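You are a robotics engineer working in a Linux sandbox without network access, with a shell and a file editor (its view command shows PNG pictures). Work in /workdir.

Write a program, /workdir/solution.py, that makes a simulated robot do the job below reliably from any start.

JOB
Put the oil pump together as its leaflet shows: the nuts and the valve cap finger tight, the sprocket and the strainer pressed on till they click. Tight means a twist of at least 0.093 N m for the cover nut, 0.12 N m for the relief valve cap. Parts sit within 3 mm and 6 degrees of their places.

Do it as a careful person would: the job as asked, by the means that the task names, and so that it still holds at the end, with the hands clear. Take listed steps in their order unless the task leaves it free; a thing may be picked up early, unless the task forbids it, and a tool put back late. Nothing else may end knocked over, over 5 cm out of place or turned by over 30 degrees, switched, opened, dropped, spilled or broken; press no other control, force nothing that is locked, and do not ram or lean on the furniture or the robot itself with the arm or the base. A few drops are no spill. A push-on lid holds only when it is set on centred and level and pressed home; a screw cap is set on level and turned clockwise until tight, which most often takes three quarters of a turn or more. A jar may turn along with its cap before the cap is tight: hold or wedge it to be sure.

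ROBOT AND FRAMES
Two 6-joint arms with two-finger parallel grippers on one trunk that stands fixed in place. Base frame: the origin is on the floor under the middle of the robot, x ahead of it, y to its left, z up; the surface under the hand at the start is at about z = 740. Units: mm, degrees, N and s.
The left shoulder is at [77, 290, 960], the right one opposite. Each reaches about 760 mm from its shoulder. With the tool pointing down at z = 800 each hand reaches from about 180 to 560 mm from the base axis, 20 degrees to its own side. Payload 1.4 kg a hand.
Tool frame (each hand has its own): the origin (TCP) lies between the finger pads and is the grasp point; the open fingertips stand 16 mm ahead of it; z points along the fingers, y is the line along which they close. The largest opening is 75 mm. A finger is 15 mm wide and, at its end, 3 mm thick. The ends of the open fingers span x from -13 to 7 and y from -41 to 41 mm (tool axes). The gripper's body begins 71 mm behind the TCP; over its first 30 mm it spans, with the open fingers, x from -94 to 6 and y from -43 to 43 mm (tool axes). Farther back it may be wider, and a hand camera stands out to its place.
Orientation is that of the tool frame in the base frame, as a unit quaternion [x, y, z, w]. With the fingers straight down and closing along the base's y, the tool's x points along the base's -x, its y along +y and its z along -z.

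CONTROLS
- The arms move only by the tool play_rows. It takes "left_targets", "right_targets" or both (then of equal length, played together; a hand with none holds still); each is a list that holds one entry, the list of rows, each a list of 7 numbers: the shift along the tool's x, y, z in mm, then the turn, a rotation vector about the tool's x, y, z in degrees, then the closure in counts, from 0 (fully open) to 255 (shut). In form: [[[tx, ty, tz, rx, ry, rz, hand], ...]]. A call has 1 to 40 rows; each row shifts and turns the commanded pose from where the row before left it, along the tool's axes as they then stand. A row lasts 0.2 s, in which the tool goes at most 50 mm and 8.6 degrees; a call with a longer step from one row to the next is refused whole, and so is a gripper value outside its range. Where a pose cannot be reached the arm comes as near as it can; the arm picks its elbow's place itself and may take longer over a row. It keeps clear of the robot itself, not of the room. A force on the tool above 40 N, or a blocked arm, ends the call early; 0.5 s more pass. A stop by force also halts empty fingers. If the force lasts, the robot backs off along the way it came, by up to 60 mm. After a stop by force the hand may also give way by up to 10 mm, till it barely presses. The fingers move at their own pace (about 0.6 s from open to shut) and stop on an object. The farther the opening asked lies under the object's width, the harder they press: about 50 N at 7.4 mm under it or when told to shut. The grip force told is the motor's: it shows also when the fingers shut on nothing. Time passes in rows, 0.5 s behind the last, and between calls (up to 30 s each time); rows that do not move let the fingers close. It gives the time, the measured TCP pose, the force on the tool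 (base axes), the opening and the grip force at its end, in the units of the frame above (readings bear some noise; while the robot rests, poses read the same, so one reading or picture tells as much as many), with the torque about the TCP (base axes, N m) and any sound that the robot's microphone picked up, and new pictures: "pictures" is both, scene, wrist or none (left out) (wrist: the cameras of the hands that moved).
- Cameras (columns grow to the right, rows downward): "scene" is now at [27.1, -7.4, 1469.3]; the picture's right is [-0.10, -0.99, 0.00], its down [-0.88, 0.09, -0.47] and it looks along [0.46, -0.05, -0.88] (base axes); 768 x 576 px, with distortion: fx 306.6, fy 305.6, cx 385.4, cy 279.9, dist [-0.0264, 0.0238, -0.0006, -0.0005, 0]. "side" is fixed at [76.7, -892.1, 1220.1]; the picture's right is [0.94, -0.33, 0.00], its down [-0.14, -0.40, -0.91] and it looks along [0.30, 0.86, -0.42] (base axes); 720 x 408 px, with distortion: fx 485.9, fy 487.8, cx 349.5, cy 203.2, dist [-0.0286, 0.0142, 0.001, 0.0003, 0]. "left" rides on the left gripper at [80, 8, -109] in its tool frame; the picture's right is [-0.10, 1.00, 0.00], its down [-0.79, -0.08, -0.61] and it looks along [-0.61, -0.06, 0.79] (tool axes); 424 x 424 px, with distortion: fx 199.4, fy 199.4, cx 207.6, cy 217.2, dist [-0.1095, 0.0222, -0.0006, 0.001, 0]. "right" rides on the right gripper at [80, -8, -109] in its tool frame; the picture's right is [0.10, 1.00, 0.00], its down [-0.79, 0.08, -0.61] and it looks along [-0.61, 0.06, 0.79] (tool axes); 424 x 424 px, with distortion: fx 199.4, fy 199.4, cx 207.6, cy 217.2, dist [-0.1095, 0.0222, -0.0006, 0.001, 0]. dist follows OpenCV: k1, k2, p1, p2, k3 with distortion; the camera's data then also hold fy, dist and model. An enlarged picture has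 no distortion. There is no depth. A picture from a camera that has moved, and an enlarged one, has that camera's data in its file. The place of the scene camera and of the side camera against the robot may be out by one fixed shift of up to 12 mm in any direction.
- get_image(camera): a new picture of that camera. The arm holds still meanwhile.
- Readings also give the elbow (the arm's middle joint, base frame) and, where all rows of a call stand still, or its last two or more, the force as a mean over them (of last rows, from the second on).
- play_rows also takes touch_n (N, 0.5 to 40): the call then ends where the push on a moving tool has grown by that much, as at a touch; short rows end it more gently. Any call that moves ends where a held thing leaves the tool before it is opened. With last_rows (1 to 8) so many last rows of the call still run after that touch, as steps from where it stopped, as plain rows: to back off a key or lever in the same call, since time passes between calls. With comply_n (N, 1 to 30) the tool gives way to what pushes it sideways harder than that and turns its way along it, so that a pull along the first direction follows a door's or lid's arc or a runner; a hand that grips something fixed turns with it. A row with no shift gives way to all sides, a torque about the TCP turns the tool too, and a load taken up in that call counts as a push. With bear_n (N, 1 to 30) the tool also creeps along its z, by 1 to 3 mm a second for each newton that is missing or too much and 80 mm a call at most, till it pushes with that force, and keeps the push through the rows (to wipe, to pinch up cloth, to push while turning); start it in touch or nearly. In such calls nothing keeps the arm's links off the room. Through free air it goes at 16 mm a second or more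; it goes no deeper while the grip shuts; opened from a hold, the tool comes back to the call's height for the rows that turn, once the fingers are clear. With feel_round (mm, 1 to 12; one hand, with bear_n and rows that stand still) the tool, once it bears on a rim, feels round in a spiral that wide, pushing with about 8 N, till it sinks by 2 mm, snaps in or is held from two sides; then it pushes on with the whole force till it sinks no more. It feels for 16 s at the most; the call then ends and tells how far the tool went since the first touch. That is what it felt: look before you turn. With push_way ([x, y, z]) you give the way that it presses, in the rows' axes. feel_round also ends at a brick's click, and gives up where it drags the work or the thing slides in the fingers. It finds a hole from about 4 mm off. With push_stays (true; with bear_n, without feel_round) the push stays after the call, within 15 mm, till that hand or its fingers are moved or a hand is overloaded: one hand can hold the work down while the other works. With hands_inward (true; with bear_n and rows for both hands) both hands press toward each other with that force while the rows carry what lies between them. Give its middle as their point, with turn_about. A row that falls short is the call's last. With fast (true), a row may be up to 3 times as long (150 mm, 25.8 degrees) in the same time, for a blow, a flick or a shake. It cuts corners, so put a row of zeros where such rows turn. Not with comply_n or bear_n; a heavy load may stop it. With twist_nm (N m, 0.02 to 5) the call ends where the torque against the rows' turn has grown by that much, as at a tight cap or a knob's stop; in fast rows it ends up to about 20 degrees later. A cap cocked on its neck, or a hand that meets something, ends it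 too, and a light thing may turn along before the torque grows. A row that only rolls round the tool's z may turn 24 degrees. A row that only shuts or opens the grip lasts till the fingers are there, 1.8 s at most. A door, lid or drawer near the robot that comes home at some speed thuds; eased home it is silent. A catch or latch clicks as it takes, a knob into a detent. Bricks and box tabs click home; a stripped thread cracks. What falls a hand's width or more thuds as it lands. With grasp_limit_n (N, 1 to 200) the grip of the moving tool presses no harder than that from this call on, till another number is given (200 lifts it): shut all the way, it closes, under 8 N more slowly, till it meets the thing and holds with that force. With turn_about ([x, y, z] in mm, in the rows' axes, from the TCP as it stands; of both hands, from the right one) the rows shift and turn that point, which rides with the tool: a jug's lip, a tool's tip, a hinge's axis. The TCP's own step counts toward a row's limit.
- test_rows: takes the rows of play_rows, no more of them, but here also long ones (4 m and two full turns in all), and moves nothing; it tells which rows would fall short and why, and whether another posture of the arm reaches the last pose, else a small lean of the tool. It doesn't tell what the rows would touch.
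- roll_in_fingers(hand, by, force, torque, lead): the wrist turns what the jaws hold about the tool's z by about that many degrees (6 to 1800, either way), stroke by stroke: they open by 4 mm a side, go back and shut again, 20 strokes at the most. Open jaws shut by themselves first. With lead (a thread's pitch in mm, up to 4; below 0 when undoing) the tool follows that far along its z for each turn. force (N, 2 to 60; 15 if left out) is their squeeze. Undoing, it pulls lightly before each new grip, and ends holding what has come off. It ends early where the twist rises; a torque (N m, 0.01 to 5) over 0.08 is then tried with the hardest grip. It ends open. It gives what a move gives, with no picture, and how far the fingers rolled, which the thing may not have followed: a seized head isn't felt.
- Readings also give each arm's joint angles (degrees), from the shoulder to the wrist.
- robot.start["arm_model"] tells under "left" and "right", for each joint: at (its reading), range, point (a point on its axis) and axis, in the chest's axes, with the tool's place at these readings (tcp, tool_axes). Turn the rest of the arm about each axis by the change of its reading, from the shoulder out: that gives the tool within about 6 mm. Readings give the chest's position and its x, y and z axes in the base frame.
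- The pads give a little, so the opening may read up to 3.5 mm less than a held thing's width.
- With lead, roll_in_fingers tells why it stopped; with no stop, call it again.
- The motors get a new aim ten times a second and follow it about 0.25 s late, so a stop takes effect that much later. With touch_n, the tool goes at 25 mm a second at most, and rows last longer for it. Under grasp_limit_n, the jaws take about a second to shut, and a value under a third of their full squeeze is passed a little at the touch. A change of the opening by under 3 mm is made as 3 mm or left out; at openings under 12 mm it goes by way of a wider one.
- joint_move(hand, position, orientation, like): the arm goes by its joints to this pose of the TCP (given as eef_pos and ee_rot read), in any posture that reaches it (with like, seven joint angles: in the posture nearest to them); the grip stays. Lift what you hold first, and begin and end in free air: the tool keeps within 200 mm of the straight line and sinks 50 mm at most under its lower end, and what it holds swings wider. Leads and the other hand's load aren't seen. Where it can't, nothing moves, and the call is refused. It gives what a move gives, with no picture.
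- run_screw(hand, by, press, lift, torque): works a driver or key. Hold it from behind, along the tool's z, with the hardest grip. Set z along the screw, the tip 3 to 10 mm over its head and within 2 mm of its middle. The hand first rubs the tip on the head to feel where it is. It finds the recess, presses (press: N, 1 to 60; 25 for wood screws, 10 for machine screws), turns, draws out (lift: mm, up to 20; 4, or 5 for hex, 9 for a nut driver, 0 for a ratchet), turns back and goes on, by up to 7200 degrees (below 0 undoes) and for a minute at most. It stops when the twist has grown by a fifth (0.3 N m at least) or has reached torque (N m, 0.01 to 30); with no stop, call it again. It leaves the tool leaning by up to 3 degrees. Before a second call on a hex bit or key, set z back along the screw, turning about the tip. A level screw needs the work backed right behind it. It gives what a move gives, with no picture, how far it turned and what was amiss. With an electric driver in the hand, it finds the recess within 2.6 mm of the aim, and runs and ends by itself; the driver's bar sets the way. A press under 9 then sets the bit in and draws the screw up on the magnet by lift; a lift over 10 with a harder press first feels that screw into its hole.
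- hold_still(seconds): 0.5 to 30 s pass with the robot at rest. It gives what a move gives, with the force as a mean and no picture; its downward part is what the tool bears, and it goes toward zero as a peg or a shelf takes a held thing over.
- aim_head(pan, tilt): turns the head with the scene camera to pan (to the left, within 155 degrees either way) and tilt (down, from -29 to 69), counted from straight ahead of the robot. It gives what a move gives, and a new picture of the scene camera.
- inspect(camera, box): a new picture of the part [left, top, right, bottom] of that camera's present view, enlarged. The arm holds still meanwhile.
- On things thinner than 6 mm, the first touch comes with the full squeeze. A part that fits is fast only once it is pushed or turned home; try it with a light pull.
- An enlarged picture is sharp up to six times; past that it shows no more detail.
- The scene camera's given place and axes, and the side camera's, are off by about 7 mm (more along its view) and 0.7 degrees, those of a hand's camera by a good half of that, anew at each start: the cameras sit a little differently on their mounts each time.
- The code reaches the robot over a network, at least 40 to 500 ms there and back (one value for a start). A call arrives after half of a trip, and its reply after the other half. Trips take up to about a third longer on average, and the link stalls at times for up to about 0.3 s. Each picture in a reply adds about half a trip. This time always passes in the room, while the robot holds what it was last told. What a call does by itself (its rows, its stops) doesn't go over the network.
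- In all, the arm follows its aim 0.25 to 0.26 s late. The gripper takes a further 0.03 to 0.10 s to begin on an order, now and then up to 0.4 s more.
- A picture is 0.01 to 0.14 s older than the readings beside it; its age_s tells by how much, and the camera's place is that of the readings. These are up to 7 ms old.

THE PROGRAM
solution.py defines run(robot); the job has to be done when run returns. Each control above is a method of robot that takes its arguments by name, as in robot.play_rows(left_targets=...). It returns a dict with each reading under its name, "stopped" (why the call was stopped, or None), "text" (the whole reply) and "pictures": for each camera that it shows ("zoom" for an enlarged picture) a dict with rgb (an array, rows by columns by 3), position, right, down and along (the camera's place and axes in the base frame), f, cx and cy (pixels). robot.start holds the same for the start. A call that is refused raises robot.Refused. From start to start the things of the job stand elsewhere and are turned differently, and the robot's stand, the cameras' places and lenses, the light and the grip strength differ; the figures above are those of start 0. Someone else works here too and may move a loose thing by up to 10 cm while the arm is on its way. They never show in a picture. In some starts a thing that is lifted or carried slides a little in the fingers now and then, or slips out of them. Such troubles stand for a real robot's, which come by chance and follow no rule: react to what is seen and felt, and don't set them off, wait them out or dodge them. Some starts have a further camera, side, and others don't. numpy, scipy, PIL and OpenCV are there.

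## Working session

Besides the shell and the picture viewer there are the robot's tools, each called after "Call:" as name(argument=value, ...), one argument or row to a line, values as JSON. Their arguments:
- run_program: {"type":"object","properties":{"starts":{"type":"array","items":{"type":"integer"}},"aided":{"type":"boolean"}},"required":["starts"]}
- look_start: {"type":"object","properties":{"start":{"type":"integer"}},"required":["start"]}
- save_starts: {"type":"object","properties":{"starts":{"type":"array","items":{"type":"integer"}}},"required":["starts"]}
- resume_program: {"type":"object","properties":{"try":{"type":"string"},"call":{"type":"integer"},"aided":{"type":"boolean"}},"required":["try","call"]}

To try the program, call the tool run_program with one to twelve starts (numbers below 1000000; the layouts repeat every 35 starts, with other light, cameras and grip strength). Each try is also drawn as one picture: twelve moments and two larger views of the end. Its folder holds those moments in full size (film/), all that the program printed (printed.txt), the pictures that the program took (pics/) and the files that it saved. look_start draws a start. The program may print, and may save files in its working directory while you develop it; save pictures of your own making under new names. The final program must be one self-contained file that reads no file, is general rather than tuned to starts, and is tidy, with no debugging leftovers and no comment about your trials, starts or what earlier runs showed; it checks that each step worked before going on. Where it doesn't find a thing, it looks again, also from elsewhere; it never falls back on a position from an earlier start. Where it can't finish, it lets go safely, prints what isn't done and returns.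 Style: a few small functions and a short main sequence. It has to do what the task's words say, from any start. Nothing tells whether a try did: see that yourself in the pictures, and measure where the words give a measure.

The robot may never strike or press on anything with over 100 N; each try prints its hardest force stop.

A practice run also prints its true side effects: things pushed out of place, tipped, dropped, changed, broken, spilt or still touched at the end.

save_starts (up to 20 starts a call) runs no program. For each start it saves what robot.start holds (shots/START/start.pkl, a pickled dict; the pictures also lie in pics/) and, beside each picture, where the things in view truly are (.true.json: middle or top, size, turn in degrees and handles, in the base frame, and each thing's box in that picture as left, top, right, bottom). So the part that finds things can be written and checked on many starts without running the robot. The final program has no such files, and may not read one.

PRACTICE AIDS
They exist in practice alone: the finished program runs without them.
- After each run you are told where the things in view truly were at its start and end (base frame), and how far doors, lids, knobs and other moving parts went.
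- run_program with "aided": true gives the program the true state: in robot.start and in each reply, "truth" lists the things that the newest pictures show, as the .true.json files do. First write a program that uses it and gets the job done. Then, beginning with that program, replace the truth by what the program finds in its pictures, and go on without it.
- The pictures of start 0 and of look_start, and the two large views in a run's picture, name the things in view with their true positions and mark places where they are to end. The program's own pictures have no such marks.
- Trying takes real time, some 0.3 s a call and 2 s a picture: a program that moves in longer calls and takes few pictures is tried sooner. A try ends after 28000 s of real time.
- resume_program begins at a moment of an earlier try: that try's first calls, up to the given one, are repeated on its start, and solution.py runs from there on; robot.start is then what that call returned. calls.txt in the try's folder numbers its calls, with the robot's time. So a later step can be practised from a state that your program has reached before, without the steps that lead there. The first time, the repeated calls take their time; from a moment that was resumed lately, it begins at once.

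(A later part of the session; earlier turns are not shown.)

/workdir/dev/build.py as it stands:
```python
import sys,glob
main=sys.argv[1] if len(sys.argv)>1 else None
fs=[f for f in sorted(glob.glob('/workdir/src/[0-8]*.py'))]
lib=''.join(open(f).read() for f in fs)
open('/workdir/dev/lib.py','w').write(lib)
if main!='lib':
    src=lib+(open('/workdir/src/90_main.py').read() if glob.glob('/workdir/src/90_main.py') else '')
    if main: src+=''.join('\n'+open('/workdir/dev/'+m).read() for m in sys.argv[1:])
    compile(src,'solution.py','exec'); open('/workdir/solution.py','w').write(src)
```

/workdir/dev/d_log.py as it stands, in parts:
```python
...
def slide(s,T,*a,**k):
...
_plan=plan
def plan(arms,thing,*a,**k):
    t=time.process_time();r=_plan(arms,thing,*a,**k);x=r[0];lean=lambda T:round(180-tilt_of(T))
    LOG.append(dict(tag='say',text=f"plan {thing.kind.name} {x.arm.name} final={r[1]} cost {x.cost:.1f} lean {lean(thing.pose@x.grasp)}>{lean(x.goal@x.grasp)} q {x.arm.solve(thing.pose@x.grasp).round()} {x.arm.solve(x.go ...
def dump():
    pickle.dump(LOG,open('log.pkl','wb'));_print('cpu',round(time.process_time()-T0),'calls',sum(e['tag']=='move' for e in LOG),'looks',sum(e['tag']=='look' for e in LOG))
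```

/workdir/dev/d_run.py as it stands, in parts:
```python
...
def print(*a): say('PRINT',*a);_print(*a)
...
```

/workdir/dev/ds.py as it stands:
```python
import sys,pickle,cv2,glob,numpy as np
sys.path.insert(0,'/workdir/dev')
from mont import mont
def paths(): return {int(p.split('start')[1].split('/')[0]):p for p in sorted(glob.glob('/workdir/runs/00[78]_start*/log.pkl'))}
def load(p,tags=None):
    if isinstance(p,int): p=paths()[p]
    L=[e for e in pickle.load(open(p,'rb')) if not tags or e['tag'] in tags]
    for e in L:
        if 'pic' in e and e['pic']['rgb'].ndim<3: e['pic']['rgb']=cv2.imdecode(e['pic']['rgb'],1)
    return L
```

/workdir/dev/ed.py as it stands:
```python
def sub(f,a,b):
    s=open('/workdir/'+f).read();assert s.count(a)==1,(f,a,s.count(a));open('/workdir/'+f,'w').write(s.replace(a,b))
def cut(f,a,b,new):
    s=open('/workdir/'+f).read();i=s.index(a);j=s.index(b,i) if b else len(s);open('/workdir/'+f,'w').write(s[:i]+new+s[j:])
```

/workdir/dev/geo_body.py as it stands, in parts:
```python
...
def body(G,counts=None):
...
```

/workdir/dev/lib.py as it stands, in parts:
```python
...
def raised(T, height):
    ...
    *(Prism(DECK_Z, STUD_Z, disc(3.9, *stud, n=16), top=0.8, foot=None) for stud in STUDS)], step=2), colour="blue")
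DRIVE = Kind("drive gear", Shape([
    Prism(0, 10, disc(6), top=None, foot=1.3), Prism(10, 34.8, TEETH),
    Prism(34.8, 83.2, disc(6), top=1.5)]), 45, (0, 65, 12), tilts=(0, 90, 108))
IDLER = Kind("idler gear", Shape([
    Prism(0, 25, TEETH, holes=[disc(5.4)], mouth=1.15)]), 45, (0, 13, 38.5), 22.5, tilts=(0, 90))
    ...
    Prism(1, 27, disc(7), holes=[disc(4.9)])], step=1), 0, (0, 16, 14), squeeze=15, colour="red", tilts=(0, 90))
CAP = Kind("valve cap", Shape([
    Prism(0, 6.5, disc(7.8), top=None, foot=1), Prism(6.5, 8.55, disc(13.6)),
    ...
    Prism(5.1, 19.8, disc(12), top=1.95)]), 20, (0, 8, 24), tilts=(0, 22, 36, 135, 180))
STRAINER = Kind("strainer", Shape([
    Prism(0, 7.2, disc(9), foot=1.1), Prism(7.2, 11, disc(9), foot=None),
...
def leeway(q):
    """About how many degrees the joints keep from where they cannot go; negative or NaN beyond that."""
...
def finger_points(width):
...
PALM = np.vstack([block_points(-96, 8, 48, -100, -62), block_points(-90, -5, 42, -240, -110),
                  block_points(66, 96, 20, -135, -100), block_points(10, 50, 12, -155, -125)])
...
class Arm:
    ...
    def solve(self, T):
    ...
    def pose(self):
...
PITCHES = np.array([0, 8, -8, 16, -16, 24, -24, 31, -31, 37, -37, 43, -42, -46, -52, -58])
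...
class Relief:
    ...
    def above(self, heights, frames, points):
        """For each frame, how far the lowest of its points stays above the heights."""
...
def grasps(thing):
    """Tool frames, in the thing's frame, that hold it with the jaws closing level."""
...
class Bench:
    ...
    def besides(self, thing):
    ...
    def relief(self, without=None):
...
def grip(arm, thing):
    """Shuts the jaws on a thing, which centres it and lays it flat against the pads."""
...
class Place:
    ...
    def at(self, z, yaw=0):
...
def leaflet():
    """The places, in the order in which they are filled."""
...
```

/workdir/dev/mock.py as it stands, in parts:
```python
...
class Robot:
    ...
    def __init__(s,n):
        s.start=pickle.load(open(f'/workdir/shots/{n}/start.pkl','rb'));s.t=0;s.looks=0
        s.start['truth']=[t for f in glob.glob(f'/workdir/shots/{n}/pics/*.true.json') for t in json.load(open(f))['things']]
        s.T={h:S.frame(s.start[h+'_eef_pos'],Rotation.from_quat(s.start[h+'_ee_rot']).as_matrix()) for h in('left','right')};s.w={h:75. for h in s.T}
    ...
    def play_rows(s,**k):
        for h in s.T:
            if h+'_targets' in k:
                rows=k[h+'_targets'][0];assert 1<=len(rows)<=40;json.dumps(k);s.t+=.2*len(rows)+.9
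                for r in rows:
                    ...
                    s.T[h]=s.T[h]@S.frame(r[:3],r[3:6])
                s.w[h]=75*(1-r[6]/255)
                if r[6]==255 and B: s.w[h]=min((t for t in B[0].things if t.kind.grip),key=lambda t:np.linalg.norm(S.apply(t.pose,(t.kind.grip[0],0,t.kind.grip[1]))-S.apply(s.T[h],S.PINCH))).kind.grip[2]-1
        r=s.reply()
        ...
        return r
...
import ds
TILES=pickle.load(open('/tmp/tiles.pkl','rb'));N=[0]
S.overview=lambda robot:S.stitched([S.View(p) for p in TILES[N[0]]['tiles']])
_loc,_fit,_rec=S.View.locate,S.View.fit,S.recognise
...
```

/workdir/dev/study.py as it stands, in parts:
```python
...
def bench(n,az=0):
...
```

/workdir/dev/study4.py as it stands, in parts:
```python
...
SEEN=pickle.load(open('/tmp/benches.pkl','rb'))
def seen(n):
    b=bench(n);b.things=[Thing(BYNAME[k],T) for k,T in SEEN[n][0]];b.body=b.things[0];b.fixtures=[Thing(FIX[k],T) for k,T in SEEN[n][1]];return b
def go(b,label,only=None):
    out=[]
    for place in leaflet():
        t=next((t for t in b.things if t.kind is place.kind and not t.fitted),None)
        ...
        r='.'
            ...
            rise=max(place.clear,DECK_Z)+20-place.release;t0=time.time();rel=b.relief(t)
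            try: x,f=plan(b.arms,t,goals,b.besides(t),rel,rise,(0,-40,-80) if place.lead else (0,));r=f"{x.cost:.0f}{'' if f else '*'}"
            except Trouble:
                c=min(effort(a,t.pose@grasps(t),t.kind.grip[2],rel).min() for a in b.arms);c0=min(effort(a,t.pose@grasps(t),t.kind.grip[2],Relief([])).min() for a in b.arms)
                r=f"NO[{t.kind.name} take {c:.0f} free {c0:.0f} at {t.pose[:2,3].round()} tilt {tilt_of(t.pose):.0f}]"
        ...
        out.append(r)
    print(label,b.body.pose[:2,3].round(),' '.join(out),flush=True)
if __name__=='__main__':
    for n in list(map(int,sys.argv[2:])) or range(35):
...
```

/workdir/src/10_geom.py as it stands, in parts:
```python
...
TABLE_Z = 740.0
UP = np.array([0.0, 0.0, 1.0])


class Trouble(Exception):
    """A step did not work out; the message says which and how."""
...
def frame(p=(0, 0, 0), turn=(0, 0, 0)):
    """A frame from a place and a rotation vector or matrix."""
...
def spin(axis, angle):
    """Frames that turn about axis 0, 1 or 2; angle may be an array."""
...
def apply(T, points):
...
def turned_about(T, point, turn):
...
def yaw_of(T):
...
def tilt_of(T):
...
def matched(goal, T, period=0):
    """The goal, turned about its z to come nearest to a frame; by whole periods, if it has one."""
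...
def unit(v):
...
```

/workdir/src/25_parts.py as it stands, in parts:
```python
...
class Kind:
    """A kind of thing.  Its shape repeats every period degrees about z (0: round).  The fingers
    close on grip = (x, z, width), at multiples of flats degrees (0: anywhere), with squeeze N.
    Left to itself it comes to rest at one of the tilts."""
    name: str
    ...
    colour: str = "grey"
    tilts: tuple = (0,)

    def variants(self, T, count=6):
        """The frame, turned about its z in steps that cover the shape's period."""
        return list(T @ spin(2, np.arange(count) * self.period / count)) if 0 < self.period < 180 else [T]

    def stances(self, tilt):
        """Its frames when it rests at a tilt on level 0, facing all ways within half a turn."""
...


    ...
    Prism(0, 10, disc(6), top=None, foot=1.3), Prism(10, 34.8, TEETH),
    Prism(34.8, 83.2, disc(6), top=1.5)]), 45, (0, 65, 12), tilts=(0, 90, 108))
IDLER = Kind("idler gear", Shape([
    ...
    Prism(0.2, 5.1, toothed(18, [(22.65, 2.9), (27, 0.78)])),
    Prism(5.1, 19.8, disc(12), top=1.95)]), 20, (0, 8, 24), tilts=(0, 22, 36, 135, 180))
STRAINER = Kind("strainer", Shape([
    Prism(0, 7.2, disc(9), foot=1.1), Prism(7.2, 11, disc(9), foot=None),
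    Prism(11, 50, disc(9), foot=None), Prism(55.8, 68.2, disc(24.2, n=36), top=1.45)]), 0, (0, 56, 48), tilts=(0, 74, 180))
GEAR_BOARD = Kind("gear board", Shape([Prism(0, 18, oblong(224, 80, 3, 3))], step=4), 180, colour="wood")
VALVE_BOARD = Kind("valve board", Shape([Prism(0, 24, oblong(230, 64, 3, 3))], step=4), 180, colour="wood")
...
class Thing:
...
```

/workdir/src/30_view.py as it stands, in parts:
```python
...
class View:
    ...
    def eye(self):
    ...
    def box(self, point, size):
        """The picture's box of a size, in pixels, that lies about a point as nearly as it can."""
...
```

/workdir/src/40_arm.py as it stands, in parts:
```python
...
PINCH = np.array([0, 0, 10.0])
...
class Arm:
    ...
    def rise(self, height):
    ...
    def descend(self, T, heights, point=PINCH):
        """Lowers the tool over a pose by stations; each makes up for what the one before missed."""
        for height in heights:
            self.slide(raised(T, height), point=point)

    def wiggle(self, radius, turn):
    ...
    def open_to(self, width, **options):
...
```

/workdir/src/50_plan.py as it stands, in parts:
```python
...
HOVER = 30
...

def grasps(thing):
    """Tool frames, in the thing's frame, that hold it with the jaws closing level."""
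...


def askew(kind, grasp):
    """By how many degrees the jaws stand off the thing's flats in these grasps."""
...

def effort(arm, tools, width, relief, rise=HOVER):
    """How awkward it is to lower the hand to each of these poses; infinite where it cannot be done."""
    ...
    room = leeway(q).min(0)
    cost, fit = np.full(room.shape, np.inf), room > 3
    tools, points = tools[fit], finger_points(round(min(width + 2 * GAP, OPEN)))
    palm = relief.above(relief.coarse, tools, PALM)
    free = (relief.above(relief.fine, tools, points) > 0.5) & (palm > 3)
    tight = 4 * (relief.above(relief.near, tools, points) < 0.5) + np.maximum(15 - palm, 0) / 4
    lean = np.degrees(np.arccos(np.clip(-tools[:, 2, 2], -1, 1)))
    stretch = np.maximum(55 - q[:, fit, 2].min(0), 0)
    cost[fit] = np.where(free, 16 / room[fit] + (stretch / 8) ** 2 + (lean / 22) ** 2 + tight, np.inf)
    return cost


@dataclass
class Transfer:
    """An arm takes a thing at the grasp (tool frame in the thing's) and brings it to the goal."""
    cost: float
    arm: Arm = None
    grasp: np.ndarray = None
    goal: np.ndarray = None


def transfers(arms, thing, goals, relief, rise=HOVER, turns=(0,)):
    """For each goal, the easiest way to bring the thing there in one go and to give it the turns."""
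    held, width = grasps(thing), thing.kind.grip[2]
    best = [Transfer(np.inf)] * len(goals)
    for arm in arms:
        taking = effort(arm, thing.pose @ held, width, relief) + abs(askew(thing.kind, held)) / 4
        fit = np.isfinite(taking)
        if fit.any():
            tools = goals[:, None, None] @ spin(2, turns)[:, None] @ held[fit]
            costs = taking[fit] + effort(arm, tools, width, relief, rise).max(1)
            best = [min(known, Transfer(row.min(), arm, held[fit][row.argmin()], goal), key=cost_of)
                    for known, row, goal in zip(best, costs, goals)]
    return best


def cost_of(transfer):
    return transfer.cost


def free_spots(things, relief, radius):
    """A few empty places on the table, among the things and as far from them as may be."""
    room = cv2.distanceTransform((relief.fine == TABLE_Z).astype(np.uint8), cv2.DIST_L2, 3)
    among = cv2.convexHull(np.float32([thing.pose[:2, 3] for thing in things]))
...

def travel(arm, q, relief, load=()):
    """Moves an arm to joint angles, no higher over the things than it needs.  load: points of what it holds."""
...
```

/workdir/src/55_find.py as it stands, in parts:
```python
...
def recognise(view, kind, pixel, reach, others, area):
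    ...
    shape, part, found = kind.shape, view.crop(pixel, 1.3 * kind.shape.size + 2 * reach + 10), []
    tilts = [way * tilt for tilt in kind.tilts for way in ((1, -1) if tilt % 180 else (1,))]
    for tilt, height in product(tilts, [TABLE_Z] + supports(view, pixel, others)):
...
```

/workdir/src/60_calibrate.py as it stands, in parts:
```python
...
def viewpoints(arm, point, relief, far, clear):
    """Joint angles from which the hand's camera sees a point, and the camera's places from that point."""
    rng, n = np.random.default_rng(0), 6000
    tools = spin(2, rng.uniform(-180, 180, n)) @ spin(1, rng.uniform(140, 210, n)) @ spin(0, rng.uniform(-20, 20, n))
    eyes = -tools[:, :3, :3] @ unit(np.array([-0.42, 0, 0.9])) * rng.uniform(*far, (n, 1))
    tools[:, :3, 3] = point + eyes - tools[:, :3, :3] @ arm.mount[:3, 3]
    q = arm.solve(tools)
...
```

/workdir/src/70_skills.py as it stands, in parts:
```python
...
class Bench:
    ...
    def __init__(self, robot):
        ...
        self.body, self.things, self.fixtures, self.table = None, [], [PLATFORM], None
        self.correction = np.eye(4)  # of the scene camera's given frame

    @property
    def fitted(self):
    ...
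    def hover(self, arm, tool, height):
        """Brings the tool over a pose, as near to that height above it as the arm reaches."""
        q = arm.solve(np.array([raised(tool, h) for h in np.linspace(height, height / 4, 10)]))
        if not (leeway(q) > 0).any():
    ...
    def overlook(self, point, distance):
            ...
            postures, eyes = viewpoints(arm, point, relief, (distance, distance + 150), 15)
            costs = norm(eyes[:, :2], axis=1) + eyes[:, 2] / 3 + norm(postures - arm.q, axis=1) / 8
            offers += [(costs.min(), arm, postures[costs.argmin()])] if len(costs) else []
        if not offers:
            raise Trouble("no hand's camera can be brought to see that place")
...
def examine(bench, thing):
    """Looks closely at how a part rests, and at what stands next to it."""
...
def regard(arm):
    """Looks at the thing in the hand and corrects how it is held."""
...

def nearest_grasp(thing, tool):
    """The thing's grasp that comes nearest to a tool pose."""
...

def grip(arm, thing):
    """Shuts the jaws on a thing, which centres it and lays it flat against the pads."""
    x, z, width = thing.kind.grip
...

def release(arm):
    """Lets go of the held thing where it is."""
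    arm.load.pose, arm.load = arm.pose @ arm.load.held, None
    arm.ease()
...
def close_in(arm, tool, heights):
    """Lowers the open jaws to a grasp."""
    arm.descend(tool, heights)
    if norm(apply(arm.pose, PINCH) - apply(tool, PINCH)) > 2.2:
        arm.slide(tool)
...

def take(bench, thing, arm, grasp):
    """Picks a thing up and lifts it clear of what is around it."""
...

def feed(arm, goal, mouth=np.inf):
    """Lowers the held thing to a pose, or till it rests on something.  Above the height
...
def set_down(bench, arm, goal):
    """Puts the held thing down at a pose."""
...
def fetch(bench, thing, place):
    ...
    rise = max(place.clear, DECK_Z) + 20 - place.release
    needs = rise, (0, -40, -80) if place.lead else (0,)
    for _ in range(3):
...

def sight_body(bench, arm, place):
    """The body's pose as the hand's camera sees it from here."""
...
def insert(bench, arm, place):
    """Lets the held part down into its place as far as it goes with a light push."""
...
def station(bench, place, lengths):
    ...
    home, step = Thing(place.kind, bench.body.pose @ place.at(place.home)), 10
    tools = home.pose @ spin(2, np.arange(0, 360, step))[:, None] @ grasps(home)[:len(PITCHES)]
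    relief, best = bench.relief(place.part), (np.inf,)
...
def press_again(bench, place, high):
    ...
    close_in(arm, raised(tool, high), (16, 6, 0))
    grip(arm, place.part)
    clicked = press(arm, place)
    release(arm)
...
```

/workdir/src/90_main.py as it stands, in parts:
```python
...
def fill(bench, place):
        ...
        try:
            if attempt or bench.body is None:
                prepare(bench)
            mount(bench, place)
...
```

```bash
cd /workdir/dev; export OPENBLAS_NUM_THREADS=1; cat > study5.py <<'EOF'
from study4 import *
def why(n,name,k=0,az=0):
    b=seen(n) if n in SEEN else bench(n,az)
    order=[p.kind for p in leaflet()];K=BYNAME[name]
    for t in b.things:
        if t.kind in order and order.index(t.kind)<order.index(K): pl=next(p for p in leaflet() if p.kind is t.kind);t.pose=b.body.pose@pl.at(pl.home)
    t=sorted([t for t in b.things if t.kind is K],key=lambda t:-t.pose[0,3])[k];rel=b.relief(t);G=grasps(t);T=t.pose@G
    print(n,name,t.pose[:3,3],'axis',t.pose[:3,2]*10,'near',[(o.kind.name,o.middle-t.middle) for o in b.besides(t)+b.fixtures[2:] if norm(o.middle-t.middle)<o.kind.shape.size/2+50])
    for a in b.arms:
        r0=leeway(a.solve(T));r1=leeway(a.solve(raised(T,30)));f=rel.above(rel.fine,T,finger_points(round(K.grip[2]+10)));p=rel.above(rel.coarse,T,PALM);pf=rel.above(rel.fine,T,PALM)
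        sc=np.nan_to_num(np.minimum(np.minimum(r0,f),pf),nan=-999)
        for i in np.argsort(-sc)[:3]:
            if sc[i]>-900: print('   ',a.name,'pitch',PITCHES[i%len(PITCHES)],'leeway %.0f %.0f fingers %.0f palm %.0f fine %.0f'%(r0[i],r1[i],f[i],p[i],pf[i]),a.solve(T[i]).round())
if __name__=='__main__':
  for a in [(2,'drive gear'),(9,'valve cap'),(12,'strainer'),(13,'strainer'),(16,'idler gear'),(16,'nut'),(16,'spring'),(21,'strainer'),(26,'strainer'),(7,'strainer')]: why(*a)
EOF
python3 study5.py
```

```text
2 drive gear [458.5 468.2 761.2] axis [-5.3  8.5 -0.7] near []
    left pitch -46 leeway 5 5 fingers -122 palm -124 fine -109 [  19.   55.   79.   59.  -44. -109.]
    left pitch -58 leeway -6 -6 fingers -122 palm -94 fine -29 [  15.   64.   69.   72.  -54. -120.]
    left pitch -52 leeway 0 0 fingers -122 palm -110 fine -93 [  17.   59.   74.   65.  -50. -114.]
9 valve cap [ 560.4 -278.7  755.3] axis [ 9.5 -1.8 -2.5] near [('valve board', array([-58.7, -32.9,  -0.8])), ('leaflet', array([165.8,  93.8, 119.7]))]
    right pitch -8 leeway 8 3 fingers 5 palm 30 fine 43 [ 2. 74. 36. 62.  2. 12.]
    right pitch -16 leeway 34 32 fingers 5 palm 54 fine 55 [ 2. 61. 62. 41.  3. 12.]
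    right pitch -24 leeway 51 49 fingers 4 palm 50 fine 50 [ 3. 53. 79. 25.  5. 12.]
12 strainer [681.3 -76.9 747.8] axis [-0.5 -9.6  2.6] near [('leaflet', array([182.7, -48.2, 115.7]))]
13 strainer [ 422.9 -327.5  748.6] axis [ 7.8 -5.7  2.6] near [('valve board', array([ 22.7, 125.2,  -5.6]))]
    right pitch 16 leeway 5 0 fingers -1 palm 68 fine 68 [-14.  72.  42.  81.  -6.  22.]
    right pitch 8 leeway 21 17 fingers -2 palm 71 fine 74 [-13.  61.  62.  65.  -3.  23.]
    right pitch 0 leeway 35 30 fingers -4 palm 73 fine 73 [-11.  52.  76.  51.   0.  25.]
16 idler gear [723.8 106.8 740. ] axis [-0.  0. 10.] near [('gear board', array([-87.6, 113.1,  -3.5])), ('leaflet', array([ 180.1, -109.4,  120. ]))]
    left pitch -52 leeway 13 13 fingers 13 palm -4 fine 8 [-16.  78.  41.   9.   1.   1.]
    left pitch -52 leeway -1 -2 fingers 13 palm 14 fine 14 [-20.  84.  27.  20. -20. -16.]
    left pitch -58 leeway 18 19 fingers 13 palm -2 fine -2 [-21.  77.  46.   2. -22. -15.]
16 nut [ 738.2 -277.1  740. ] axis [ 0.  0. 10.] near [('valve board', array([-104.2,  -83.8,    5.5]))]
    right pitch -46 leeway 4 3 fingers 5 palm -4 fine 7 [ 1. 81. 32. 21. -4. -4.]
    right pitch -52 leeway 11 11 fingers 5 palm -33 fine -6 [ 7. 79. 39. 14. 23. 19.]
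    right pitch -52 leeway 23 23 fingers 5 palm -19 fine -7 [ 1. 74. 51.  3. -5. -4.]
16 spring [ 708.3 -156.6  739.8] axis [ 0.  0. 10.] near [('pump body', array([-189.9,    6.3,   22.7])), ('leaflet', array([195.6, 154. , 118.7]))]
    right pitch -46 leeway 13 12 fingers 16 palm -3 fine 10 [ 10.  75.  41.  19. -15. -14.]
    right pitch -52 leeway 28 28 fingers 16 palm -10 fine 2 [  9.  70.  56.   4. -16. -13.]
    right pitch -52 leeway 14 13 fingers 16 palm -10 fine -8 [  6.  76.  42.  17. -29. -26.]
21 strainer [ 439.2 -155.4  748.3] axis [ 4.7 -8.4  2.8] near [('valve board', array([ 72. , -85.9,  -5.7]))]
    left pitch -58 leeway 48 48 fingers -3 palm 1 fine 1 [-49.  63.  76. -16.  10.   7.]
    left pitch -52 leeway 40 39 fingers -4 palm 17 fine 17 [-49.  65.  68.  -3.   9.   7.]
    left pitch -46 leeway 28 27 fingers -4 palm 32 fine 32 [-49.  68.  56.  11.   8.   8.]
    right pitch 0 leeway 13 13 fingers -2 palm 75 fine 75 [  18.   42.   94.   43.   -0. -101.]
    right pitch 8 leeway 16 16 fingers -2 palm 70 fine 73 [ 21.  42.  96.  40.   8. -98.]
    right pitch 16 leeway 19 19 fingers -2 palm 64 fine 70 [ 24.  43.  98.  37.  16. -95.]
26 strainer [ 325.5 -439.3  748.1] axis [-7.3 -6.3  2.7] near [('pump body', array([ 53.3, 145.8,  19.2])), ('valve board', array([ -70.9, -120.2,   -5.3]))]
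    right pitch 0 leeway 39 41 fingers -2 palm 75 fine 75 [-32.  23. 129.  29.  -0. -73.]
    right pitch 8 leeway 42 44 fingers -3 palm 73 fine 75 [-28.  26. 126.  31.   7. -68.]
    right pitch 16 leeway 45 45 fingers -3 palm 28 fine 59 [-24.  30. 123.  34.  14. -64.]
7 strainer [ 603.  -302.   748.3] axis [ 7.4 -6.2  2.8] near [('valve board', array([-107.1,   -2.9,   -5.7]))]
    right pitch -37 leeway 30 28 fingers 17 palm 31 fine 31 [ 1. 64. 58. 28. 23. 34.]
    right pitch -42 leeway 39 38 fingers 16 palm 18 fine 18 [ 2. 61. 67. 18. 26. 34.]
    right pitch -31 leeway 16 13 fingers 17 palm 46 fine 46 [-1. 70. 44. 41. 19. 35.]
```

```bash
cd /workdir/dev; python3 - <<'EOF'
import json,glob,collections
C=collections.defaultdict(list)
for n in range(35):
    S={(t['name'],*t['centre']):t for f in glob.glob(f'/workdir/shots/{n}/pics/*.true.json') for t in json.load(open(f))['things'] if 'size' in t}
    for t in S.values():
        if t['tilt']: C[t['name']].append(f"{n}:{t['tilt']}@{t['centre'][2]:.0f}")
for k,v in C.items(): print(k,' '.join(v))
EOF
cat > /tmp/e4.py <<'EOF'
import sys; sys.path.insert(0,'/workdir/dev')
from ed import *
K='src/70_skills.py';L='src/50_plan.py';P='src/25_parts.py';C='src/60_calibrate.py';M='src/90_main.py';F='src/55_find.py';A='src/40_arm.py'
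sub(P,'''    close on grip = (x, z, width), at multiples of flats degrees (0: anywhere), with squeeze N.
    Left to itself it comes to rest at one of the tilts."""''','''    close on grip = (x, z, width), at multiples of flats degrees (0: anywhere), with squeeze N;
    spare grips only serve to shift it while it lies.  It rests at one of the tilts, or propped."""''')
sub(P,'''    tilts: tuple = (0,)
''','''    tilts: tuple = (0,)
    propped: tuple = ()
    spare: tuple = ()
''')
sub(P,"45, (0, 65, 12), tilts=(0, 90, 108))","45, (0, 65, 12), tilts=(0, 90, 108), spare=((0, 42, 12), (0, 15, 38.5)))")
sub(P,"tilts=(0, 22, 36, 135, 180))","tilts=(0, 135, 180), propped=(22, 36))")
sub(P,"0, (0, 56, 48), tilts=(0, 74, 180))","0, (0, 56, 48),\n    tilts=(0, 74, 180), spare=((0, 30, 18), (0, 18, 18)))")
sub(F,"for tilt in kind.tilts for way","for tilt in kind.tilts + kind.propped for way")
sub(L,'''GAP = 5
''','''ROLLS = np.array([0, 15, -15, 30, -30, 40, -40, 50, -50])
GAP = 5
''')
cut(L,'def grasps(thing):','def askew','''def grasps(thing, grip):
    """Tool frames, in the thing's frame, that hold it at a grip: a row for each turn about its axis."""
    (x, low, width), axis = grip, thing.pose[:3, 2]
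    if abs(axis[2]) > 0.99:
        flats = thing.kind.flats or 15
        turns = np.add.outer(np.arange(0, 360, flats), (0, -15, 15) if flats == 60 else (0,)).ravel()
        headings = np.array([yaw_of(thing.pose)])
    else:
        turns, headings = ROLLS, np.degrees(np.arctan2(axis[1], axis[0])) + np.array([0, 180])
    held = (frame(turn=thing.pose[:3, :3].T) @ spin(2, headings[:, None]) @ spin(1, 180 + PITCHES)).reshape(-1, 4, 4)
    tips = np.array([(7, 0, 15), (-4.5, 0, 15), (-15.5, 0, 2)])
    held[:, :3, 3] = (0, 0, low) - held[:, :3, :3] @ PINCH
    held[:, 2, 3] -= (held[:, 2, :3] @ (tips - PINCH).T).min(1)
    lowest = ((thing.pose @ held)[:, 2] @ np.c_[tips, np.ones(3)].T).min(1)
    held[:, :3, 3] += np.maximum(TABLE_Z + 2 - lowest, 0)[:, None] * thing.pose[2, :3]
    return frame((x, 0, 0)) @ spin(2, turns[:, None]) @ held[~fouls(thing.kind, held, width)]


def fouls(kind, held, width):
    """In which grasps the fingers would meet a wider part of the thing before they reach its grip."""
    x, y, z = np.moveaxis(held[:, :3, :3] @ finger_points(round(width)).T + held[:, :3, 3:], 1, 0)
    met = np.zeros(x.shape, bool)
    for prism in kind.shape.prisms:
        radius = norm(prism.outline, axis=1).max()
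        met |= (radius > width / 2 + GAP) & (np.hypot(x, y) < radius + 1) & (z > prism.z0 - 1.5) & (z < prism.z1 + 1.5)
    return met.any(1)


def backed(tool, height):
    """The tool, drawn back from between its jaws till it is that much higher."""
    way = UP - tool[2, 1] * tool[:3, 1]
    return frame(height * way / way[2]) @ tool


''')
cut(L,'''    palm = relief.above(relief.coarse, tools, PALM)''','''def travel(''','''    palm = relief.above(relief.coarse, tools, PALM)
    free = (relief.above(relief.fine, tools, points) > 0.5) & (relief.above(relief.near, tools, PALM) > 2) & (palm > -12)
    tight = 4 * (relief.above(relief.near, tools, points) < 0.5) + np.maximum(15 - palm, 0) / 4 + 20 * (palm < 3)
    lean = np.degrees(np.arccos(np.clip(-tools[:, 2, 2], -1, 1)))
    posture = 16 / room[fit] + (np.maximum(55 - q[:, fit, 2].min(0), 0) / 8) ** 2 + (lean / 22) ** 2
    cost[fit] = np.where(free, posture + tight + 12 * abs(tools[:, 2, 1]), np.inf)
    return cost


@dataclass
class Transfer:
    """An arm takes a thing by a grip, at the grasp (tool frame in the thing's), and brings it to the goal."""
    cost: float
    arm: Arm = None
    thing: Thing = None
    grip: tuple = None
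    grasp: np.ndarray = None
    goal: np.ndarray = None


def cost_of(transfer):
    return transfer.cost


def transfers(bench, thing, goals, relief, grips, keyed=False, rise=HOVER, turns=(0,)):
    """For each goal, the easiest way to bring the thing there in one go and to give it the turns.
    Unless the goals are keyed, the thing may arrive turned anyhow about its axis."""
    best = [Transfer(np.inf)] * len(goals)
    for arm, grip in product(bench.arms, grips):
        held = grasps(thing, grip)
        taking = effort(arm, thing.pose @ held, grip[2], relief) + abs(askew(thing.kind, held)) / 4
        taking += 3 * (grip != thing.kind.grip) + bench.whim * RANDOM.random(taking.shape[1])
        fit = np.isfinite(taking) & (keyed | (taking == taking.min(0)))
        if fit.any():
            held, taking = held[fit], taking[fit]
            spins = spin(2, (not keyed) * -np.degrees(np.arctan2(held[:, 1, 2], held[:, 0, 2])))
            tools = goals[:, None, None] @ spin(2, turns)[:, None] @ spins @ held
            costs = taking + effort(arm, tools, grip[2], relief, rise).max(1)
            best = [min(known, Transfer(row[k], arm, thing, grip, held[k], goal @ spins[k]), key=cost_of)
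                    for known, row, k, goal in zip(best, costs, costs.argmin(1), goals)]
    return best


def free_spots(things, relief, radius):
    """A few empty places on the table, among the things and as far from them as may be."""
    room = cv2.distanceTransform((relief.fine == TABLE_Z).astype(np.uint8), cv2.DIST_L2, 3)
    among = cv2.convexHull(np.float32([thing.pose[:2, 3] for thing in things]))
    spots = [np.array(p) for p in product(range(230, 600, 10), range(-500, 500, 10))
             if cv2.pointPolygonTest(among, p, True) > 0]
    spots = [(min(room[tuple((p - relief.CORNER)[::-1])] - radius, 60) - norm(p - (330, 0)) / 8, p) for p in spots
             if room[tuple((p - relief.CORNER)[::-1])] > radius + 12]
    chosen = []
    for _, p in sorted(spots, key=lambda spot: -spot[0]):
        if all(norm(p - other) > 90 for other in chosen):
            chosen.append(p)
    return chosen[:5]


def shifts(bench, thing):
    """The ways to put a thing down on a free spot, no more tilted than it is, the easiest first."""
    kind, relief, found = thing.kind, bench.relief(thing), []
    spots = free_spots(bench.things, relief, kind.shape.size / 2)
    for spot, tilt in product(spots, [tilt for tilt in kind.tilts if tilt < tilt_of(thing.pose) + 10]):
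        stance = kind.stances(tilt)[0]
        stance = frame((*-apply(stance, kind.shape.middle)[:2], 0)) @ stance
        poses = frame((*spot, TABLE_Z)) @ spin(2, np.arange(0, 360, 24)) @ stance
        ways = transfers(bench, thing, poses, relief, (kind.grip, *kind.spare * (tilt > 0)))
        found += [min(ways, key=cost_of)] if tilt % 180 == 0 and kind.period < 360 else ways
    return sorted((way for way in found if way.cost < np.inf), key=cost_of)


def plan(bench, thing, goals, *needs):
    """The first transfer on the thing's easiest way to a goal, and whether it ends there.
    Where two transfers will not do, it rights the thing as far as it can, or clears its neighbour away."""
    relief, grips = bench.relief(thing), [thing.kind.grip]
    best = direct = min(transfers(bench, thing, goals, relief, grips, *needs), key=cost_of)
    for first in shifts(bench, thing) if direct.cost > 14 else []:
        if first.cost + 9 < best.cost:
            then = min(transfers(bench, Thing(thing.kind, first.goal), goals, relief, grips, *needs), key=cost_of)
            first.cost += 8 + min(then.cost, 200 + tilt_of(first.goal))
            best = min(best, first, key=cost_of)
    for other in bench.besides(thing) if best.cost == np.inf else []:
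        near = norm(other.middle - thing.middle) < (other.kind.shape.size + thing.kind.shape.size) / 2 + 25
        if near and other.kind.grip and not other.fitted:
            best = min([best, *shifts(bench, other)], key=cost_of)
    if best.cost == np.inf:
        raise Trouble(f"no way was found to bring the {thing.kind.name} to its place")
    return best, best is direct


''')
sub('src/10_geom.py','''UP = np.array([0.0, 0.0, 1.0])
''','''UP = np.array([0.0, 0.0, 1.0])
RANDOM = np.random.default_rng(0)
''')
cut(C,'    rng, n = np','    tools[:, :3, 3] = point','''    uniform, n = RANDOM.uniform, 6000
    tools = spin(2, uniform(-180, 180, n)) @ spin(1, uniform(140, 210, n)) @ spin(0, uniform(-20, 20, n))
    eyes = -tools[:, :3, :3] @ unit(np.array([-0.42, 0, 0.9])) * uniform(*far, (n, 1))
''')
sub(K,'''        self.correction = np.eye(4)  # of the scene camera's given frame
''','''        self.correction = np.eye(4)  # of the scene camera's given frame
        self.whim = 0  # how much chance has a say in the choice of grasps and viewpoints
''')
sub(K,'''norm(postures - arm.q, axis=1) / 8
''','''norm(postures - arm.q, axis=1) / 8
            costs += 30 * self.whim * RANDOM.random(len(costs))
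''')
sub(K,'np.array([raised(tool, h) for h in','np.array([backed(tool, h) for h in')
cut(K,'def nearest_grasp','def release','''def nearest_grasp(thing, grip, tool):
    """The tool's pose, of all that hold a thing at a grip, which comes nearest to a given one."""
    tools = thing.pose @ grasps(thing, grip).reshape(-1, 4, 4)
    return tools[np.argmax((tools[:, :3, :3] * tool[:3, :3]).sum((1, 2)))]


def clasp(arm, thing, grip):
    """Shuts the jaws on a thing, which centres it and lays it flat against the pads."""
    x, z, width = grip
    arm.open_to(0, grasp_limit_n=thing.kind.squeeze)
    if abs(arm.width + 1 - width) > 3.5:
        raise Trouble(f"the fingers missed the {thing.kind.name}")
    held = inv(arm.pose) @ thing.pose
    point, axis = apply(held, (x, 0, z)), held[:3, 2]
    held = frame((0, -point[1], 0)) @ turned_about(held, point, np.degrees(np.cross(axis, unit(axis * (1, 0, 1)))))
    arm.load, thing.held = thing, held @ spin(2, askew(thing.kind, inv(held)))


''')
sub(K,'''    arm.descend(tool, heights)
    if norm(apply(arm.pose''','''    for height in heights:
        arm.slide(backed(tool, height))
    if norm(apply(arm.pose''')
cut(K,'def take(','def feed(','''def take(bench, transfer):
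    """Picks a thing up and lifts it clear of what is around it."""
    arm, thing, tool = transfer.arm, transfer.thing, transfer.thing.pose @ transfer.grasp
    arm.open_to(transfer.grip[2] + 2 * GAP)
    bench.hover(arm, tool, HOVER)
    spot(bench, arm, thing)
    close_in(arm, nearest_grasp(thing, transfer.grip, tool), (18, 8, 0))
    clasp(arm, thing, transfer.grip)
    thing.origin, relief = thing.pose, bench.relief(thing)
    arm.rise(HOVER - min(relief.above(relief.fine, thing.pose, thing.kind.shape.points), 0))
    regard(arm)


''')
sub(K,'''    release(arm)
    arm.rise(HOVER)
    thing.pose = goal''','''    release(arm)
    arm.slide(backed(arm.pose, HOVER))
    thing.pose = goal''')
cut(K,'    needs = rise,','def sight_body','''    for _ in range(5):
        examine(bench, thing)
        transfer, final = plan(bench, thing, goals, place.period > 0, rise, (0, -40, -80) if place.lead else (0,))
        take(bench, transfer)
        arm, held = transfer.arm, transfer.thing.held
        goal = matched(transfer.goal, transfer.goal @ transfer.grasp @ held, place.period * final)
        if final:
            bench.hover(arm, goal @ inv(held), rise)
            return arm
        set_down(bench, arm, goal)
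    raise Trouble(f"the {thing.kind.name} could not be brought to its place")


''')
sub(K,'grasps(home)[:len(PITCHES)]','grasps(home, place.kind.grip)[0]')
sub(K,'        grip(arm, thing)\n','        clasp(arm, thing, thing.kind.grip)\n')
sub(K,'    grip(arm, place.part)\n','    clasp(arm, place.part, place.kind.grip)\n')
sub(M,'''        try:
            if attempt or''','''        bench.whim = 2 * max(attempt - 1, 0)
        try:
            if attempt or''')
sub('dev/d_log.py',"def plan(arms,thing,*a,**k):\n    t=time.process_time();r=_plan(arms,thing,*a,**k);x=r[0];","def plan(b,thing,*a,**k):\n    t=time.process_time();r=_plan(b,thing,*a,**k);x=r[0];thing=x.thing;")
sub('dev/d_log.py',"final={r[1]} cost","final={r[1]} grip {x.grip[1]} tilt {tilt_of(thing.pose):.0f}>{tilt_of(x.goal):.0f} cost")
cut('dev/study4.py',"            try: x,f=plan","            except Trouble:\n                c=min","""            r=''
            try:
                for k in range(5):
                    x,f=plan(b,t,goals,place.period>0,rise,(0,-40,-80) if place.lead else (0,));tool=x.thing.pose@x.grasp
                    if f: r+=f"{x.cost:.0f}";break
                    r+=f"<{x.thing.kind.name[:4]}{tilt_of(x.thing.pose):.0f}>{tilt_of(x.goal):.0f} g{x.grip[1]} r{np.degrees(np.arcsin(abs(tool[2,1]))):.0f} {x.cost:.0f}>";x.thing.pose=x.goal
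""")
sub('dev/study4.py',"t.pose@grasps(t),t.kind.grip[2],rel)","t.pose@grasps(t,t.kind.grip),t.kind.grip[2],rel)")
sub('dev/study4.py',"t.pose@grasps(t),t.kind.grip[2],Relief","t.pose@grasps(t,t.kind.grip),t.kind.grip[2],Relief")
sub('dev/study4.py','r=f"NO[','r+=f"NO[')
EOF
python3 /tmp/e4.py; python3 build.py d_log.py d_run.py; export OPENBLAS_NUM_THREADS=1; (python3 study4.py a $(seq 0 16) > /tmp/a1.txt 2>&1 &  python3 study4.py a $(seq 17 34) > /tmp/a2.txt 2>&1; wait); cat /tmp/a1.txt /tmp/a2.txt
```

```text
pickup strainer 0:74@757 1:74@757 2:74@757 3:74@757 4:74@757 5:74@757 6:74@757 7:74@757 8:74@757 9:74@757 10:74@757 11:74@757 12:74@757 13:75@757 14:74@757 15:74@757 16:74@757 17:74@757 18:74@757 19:74@757 20:74@757 21:74@757 22:74@757 23:74@757 24:74@757 25:74@757 26:74@757 27:74@757 29:74@757 30:74@757 31:74@757 32:74@757 33:74@757 34:74@757
drive sprocket 1:22@759 11:21@759 13:29@761 15:23@759 18:36@764 21:34@763 23:27@760 27:21@759 31:37@764
drive gear 2:108@755 12:90@759
relief plunger 8:90@748
relief valve cap 9:104@753 31:46@752
idler gear 11:90@759
relief spring 31:90@747
Traceback (most recent call last):
  File "/workdir/dev/study4.py", line 18, in go
    x,f=plan(b,t,goals,place.period>0,rise,(0,-40,-80) if place.lead else (0,));tool=x.thing.pose@x.grasp
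        ~~~~^^^^^^^^^^^^^^^^^^^^^^^^^^^^^^^^^^^^^^^^^^^^^^^^^^^^^^^^^^^^^^^^^^^
  File "/workdir/dev/lib.py", line 886, in plan
    raise Trouble(f"no way was found to bring the {thing.kind.name} to its place")
lib.Trouble: no way was found to bring the cover to its place

During handling of the above exception, another exception occurred:

Traceback (most recent call last):
  File "/workdir/dev/study4.py", line 33, in <module>
    if sys.argv[1]=='a': go(seen(n) if n in SEEN else bench(n),f"{n}{'s'*(n in SEEN)}")
                         ~~^^^^^^^^^^^^^^^^^^^^^^^^^^^^^^^^^^^^^^^^^^^^^^^^^^^^^^^^^^^^
  File "/workdir/dev/study4.py", line 22, in go
    c=min(effort(a,t.pose@grasps(t,t.kind.grip),t.kind.grip[2],rel).min() for a in b.arms);c0=min(effort(a,t.pose@grasps(t,t.kind.grip),t.kind.grip[2],Relief([])).min() for a in b.arms)
  File "/workdir/dev/study4.py", line 22, in <genexpr>
    c=min(effort(a,t.pose@grasps(t,t.kind.grip),t.kind.grip[2],rel).min() for a in b.arms);c0=min(effort(a,t.pose@grasps(t,t.kind.grip),t.kind.grip[2],Relief([])).min() for a in b.arms)
          ~~~~~~~~~~~~~~~~~~~~~~~~~~~~~~~~~~~~~~~~~~~~~~~~~~~~~~~~~~~~~^^
ValueError: zero-size array to reduction operation minimum which has no identity
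Traceback (most recent call last):
  File "/workdir/dev/study4.py", line 18, in go
    x,f=plan(b,t,goals,place.period>0,rise,(0,-40,-80) if place.lead else (0,));tool=x.thing.pose@x.grasp
        ~~~~^^^^^^^^^^^^^^^^^^^^^^^^^^^^^^^^^^^^^^^^^^^^^^^^^^^^^^^^^^^^^^^^^^^
  File "/workdir/dev/lib.py", line 886, in plan
    raise Trouble(f"no way was found to bring the {thing.kind.name} to its place")
lib.Trouble: no way was found to bring the cover to its place

During handling of the above exception, another exception occurred:

Traceback (most recent call last):
  File "/workdir/dev/study4.py", line 33, in <module>
    if sys.argv[1]=='a': go(seen(n) if n in SEEN else bench(n),f"{n}{'s'*(n in SEEN)}")
                         ~~^^^^^^^^^^^^^^^^^^^^^^^^^^^^^^^^^^^^^^^^^^^^^^^^^^^^^^^^^^^^
  File "/workdir/dev/study4.py", line 22, in go
    c=min(effort(a,t.pose@grasps(t,t.kind.grip),t.kind.grip[2],rel).min() for a in b.arms);c0=min(effort(a,t.pose@grasps(t,t.kind.grip),t.kind.grip[2],Relief([])).min() for a in b.arms)
  File "/workdir/dev/study4.py", line 22, in <genexpr>
    c=min(effort(a,t.pose@grasps(t,t.kind.grip),t.kind.grip[2],rel).min() for a in b.arms);c0=min(effort(a,t.pose@grasps(t,t.kind.grip),t.kind.grip[2],Relief([])).min() for a in b.arms)
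          ~~~~~~~~~~~~~~~~~~~~~~~~~~~~~~~~~~~~~~~~~~~~~~~~~~~~~~~~~~~~~^^
ValueError: zero-size array to reduction operation minimum which has no identity
```

```bash
cd /workdir/dev; python3 - <<'EOF'
from ed import *
sub('src/50_plan.py',"radius = norm(prism.outline, axis=1).max()","radius = prism.outline[:, 1].max()")
EOF
python3 build.py d_log.py d_run.py; export OPENBLAS_NUM_THREADS=1; (python3 study4.py a $(seq 0 16) > /tmp/a1.txt 2>&1 &  python3 study4.py a $(seq 17 34) > /tmp/a2.txt 2>&1; wait); cat /tmp/a1.txt /tmp/a2.txt | cut -c1-260
```

```text
0s [486. -19.] 5 3 4 4/120 3/180 1/180 4 4 6/120 3 7
1s [483. -15.] 8 4 3 2/180 3/120 5/180 1 1 2/180 3 7
2s [557.  30.] <driv94>90 g15 r15 36>12 6 10 7/60 <nut0>0 g4.5 r0 15>6/60 11/120 5 5 5/120 5 8
3 [288. 322.] 1 1 1 1/180 <nut0>0 g4.5 r0 10>1/180 6/60 6 6 1/180 1 <stra74>74 g56 r0 16>6
4 [525. -72.] 7 7 3 5/120 2/180 1/180 7 14 10/60 6 7
5 [453.  38.] 2 2 2 6/120 3/180 1/180 5 5 8/120 1 11
6s [457.  95.] 1 1 2 2/180 9/180 6/180 2 2 2/120 1 <stra74>74 g56 r0 16>6
7 [513. -39.] 10 5 5 7/60 2/180 2/180 8 8 11/60 2 <stra74>74 g18 r14 58>27
8s [394.  14.] 2 1 2 1/180 3/180 3/180 <plun90>90 g12.5 r0 19>10 1 4/180 1 7
9s [398. -58.] 3 1 2 1/180 1/180 1/180 1 1 <valv105>104 g11.5 r0 314><valv104>46 g11.5 r0 17>3/180 3 14
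10s [542. -70.] 9 8 5 7/60 5/120 1/180 9 8 13/60 7 7
11s [533.  60.] 12 <idle91>0 g13 r0 22>3 4 2/120 5/120 8/60 2 11 2/120 12 13
12s [390. -51.] 10 4 2 1/180 1/180 1/180 7 1 1/180 2 15
13s [346.  51.] 2 1 1 2/180 3/180 3/180 4 3 5/180 2 13
14 [545.  92.] 3 3 4 5/120 3/120 1/180 6 6 8/60 3 9
15 [546.  66.] 3 4 5 6/120 5/60 6/120 5 5 6/60 2 11
16s [ 518. -150.] 3 41 10 12/120 1/180 NO[nut take inf free 9 at [ 738. -277.] tilt 0]/180 5 39 7/60 2 10
17 [430. -66.] 3 1 1 1/180 3/120 1/180 1 1 1/180 3 7
18 [546.  57.] 3 4 6 8/60 3/60 2/120 5 5 7/60 4 29
19 [431. -23.] 2 2 2 3/180 3/180 1/180 1 2 1/180 4 8
20 [ 457. -142.] 7 3 <cove0>0 g19 r0 11>2 1/180 11/180 1/180 1 1 5/180 7 7
21 [434.  40.] 8 4 2 1/180 2/120 5/180 1 1 1/180 2 10
22 [466.  77.] 4 1 1 2/180 1/180 1/180 5 3 10/120 8 10
23 [360.   4.] 5 1 1 1/180 2/180 2/180 1 3 2/180 2 9
24 [473.   7.] 3 2 3 1/180 3/120 6/60 2 1 1/180 3 7
25 [384. -61.] 3 1 2 7/180 5/180 1/180 1 3 1/180 2 7
26s [ 354. -315.] 1 1 5 1/180 - - 1 - - 1 10
27 [401. 133.] 1 1 1 7/180 <spro21>0 g8 r0 1>1/180 2/180 1 8 3/180 1 6
28s [498. -36.] 4 3 3 2/180 6/60 3/120 5 3 2/180 4 5
29 [452. -24.] 3 3 2 1/180 2/120 1/180 2 1 1/180 2 7
30 [411. -63.] 5 2 4 1/180 1/180 1/180 2 3 6/180 3 <stra74>74 g56 r0 20>8
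31s [ 293. -128.] 2 2 2 5/180 3/180 1/180 1 14 - 2 7
32 [460.  36.] 2 2 2 3/120 2/180 3/180 1 6 5/180 1 7
33 [350.   1.] 5 3 1 1/180 1/180 1/180 1 3 1/180 1 <stra74>74 g56 r0 22>6
34 [393.   6.] 3 1 2 1/180 1/180 1/180 3 1 3/180 2 7
```

```bash
cd /workdir/dev; python3 - <<'EOF'
from ed import *
sub('src/50_plan.py',"np.full(room.shape, np.inf), room > 3","np.full(room.shape, np.inf), room > 1.5")
EOF
python3 build.py d_log.py d_run.py; export OPENBLAS_NUM_THREADS=1; python3 study4.py a 16; (python3 study4.py b $(seq 0 20) > /tmp/a1.txt 2>&1 &  python3 study4.py b $(seq 21 34) > /tmp/a2.txt 2>&1; wait); cat /tmp/a1.txt /tmp/a2.txt | sed 's/ \.//g' | grep '<\|NO\|Error\|s)'| cut -c1-200; timeout 400 python3 mock.py 2 9
```

```text
16s [ 518. -150.] 3 41 10 12/120 1/180 53/180 5 39 7/60 2 10
3+90 [288. 322.] <stra74>0 g56 r0 16>1
3+180 [288. 322.] <stra74>74 g56 r0 15>6
14+90 [545.  92.] NO[strainer take 0 free 0 at [ 447. -397.] tilt 74]
17+270 [430. -66.] <stra74>74 g56 r0 26>11
18+180 [546.  57.] 5 NO[strainer take 1 free 1 at [ 628. -391.] tilt 74]
27+270 [401. 133.] 2 <stra74>74 g56 r0 18>7
Attempt 1 at the drive gear: the fingers missed the drive gear.
Attempt 2 at the drive gear: the fingers missed the drive gear.
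Attempt 3 at the drive gear: the fingers missed the drive gear.
Attempt 4 at the drive gear: the fingers missed the drive gear.
Attempt 5 at the drive gear: the fingers missed the drive gear.
Attempt 6 at the drive gear: the fingers missed the drive gear.
Not done: drive gear, idler gear, cover, nut, nut, nut, plunger, spring, valve cap, sprocket, strainer.
cpu 213 calls 119 looks 30
start 2 time 313 looks 30
Attempt 1 at the nut: the nut is not home.
Attempt 1 at the valve cap: the valve cap is not home.
The oil pump is assembled.
cpu 281 calls 749 looks 223
start 9 time 2038 looks 223
```

```bash
cd /workdir/dev; python3 - <<'EOF'
from ed import *
L='src/50_plan.py'
sub(L,'''def free_spots(things, relief, radius):
    """A few empty places on the table, among the things and as far from them as may be."""''','''def free_spots(table, relief, radius):
    """A few empty places well within the table's outline, near the robot and far from the things."""''')
sub(L,'''    among = cv2.convexHull(np.float32([thing.pose[:2, 3] for thing in things]))
''','')
sub(L,"cv2.pointPolygonTest(among, p, True) > 0]","cv2.pointPolygonTest(table, p, True) > radius + 50]")
sub(L,"free_spots(bench.things,","free_spots(bench.table,")
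sub('dev/study4.py',"def go(b,label,only=None):\n","def go(b,label,only=None):\n    b.table=np.float32(box(min(t.pose[0,3] for t in b.things)-60,900,-800,450))\n")
sub('dev/mock.py',".kind.grip[2]-1",".kind.grip[2]-1 if s.w0[h]>60 else s.w0[h]-11")
sub('dev/mock.py',"                s.w[h]=75*(1-r[6]/255)\n","                s.w0=dict(s.w) if r[6]!=255 or s.c!=255 else s.w0;s.c=r[6]\n                s.w[h]=75*(1-r[6]/255)\n")
sub('dev/mock.py',"s.t=0;s.looks=0","s.t=0;s.looks=0;s.c=0")
EOF
python3 build.py d_log.py d_run.py; export OPENBLAS_NUM_THREADS=1;  python3 study4.py b 14 18 | sed 's/ \.//g'
```

```text
14+90 [545.  92.] <stra74>74 g56 r0 15>7
14+180 [545.  92.] 9
14+270 [545.  92.] 10
18+90 [546.  57.] 5 20
18+180 [546.  57.] 5 <stra74>0 g56 r0 16>2
18+270 [546.  57.] 4 9
```

```bash
cd /workdir/dev; export OPENBLAS_NUM_THREADS=1; python3 - <<'EOF'
import pickle
M=pickle.load(open('/tmp/tiles.pkl','rb'))
for k,v in M.items(): pickle.dump(v,open(f'/tmp/tiles{k}.pkl','wb'))
from ed import *
sub('dev/mock.py',"TILES=pickle.load(open('/tmp/tiles.pkl','rb'));N=[0]","N=[0]")
sub('dev/mock.py',"TILES[N[0]]['tiles']","pickle.load(open(f'/tmp/tiles{N[0]}.pkl','rb'))['tiles']")
sub('dev/d_log.py',"_print('cpu',","_print('MB',__import__('resource').getrusage(0).ru_maxrss//1024,'cpu',")
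EOF
python3 build.py d_log.py d_run.py; timeout 500 python3 mock.py 2; free -m
```

```text
The oil pump is assembled.
MB 306 cpu 39 calls 428 looks 153
start 2 time 1059 looks 153
               total        used        free      shared  buff/cache   available
Mem:            3984         341        2842          13        1029        3642
Swap:              0           0           0
```

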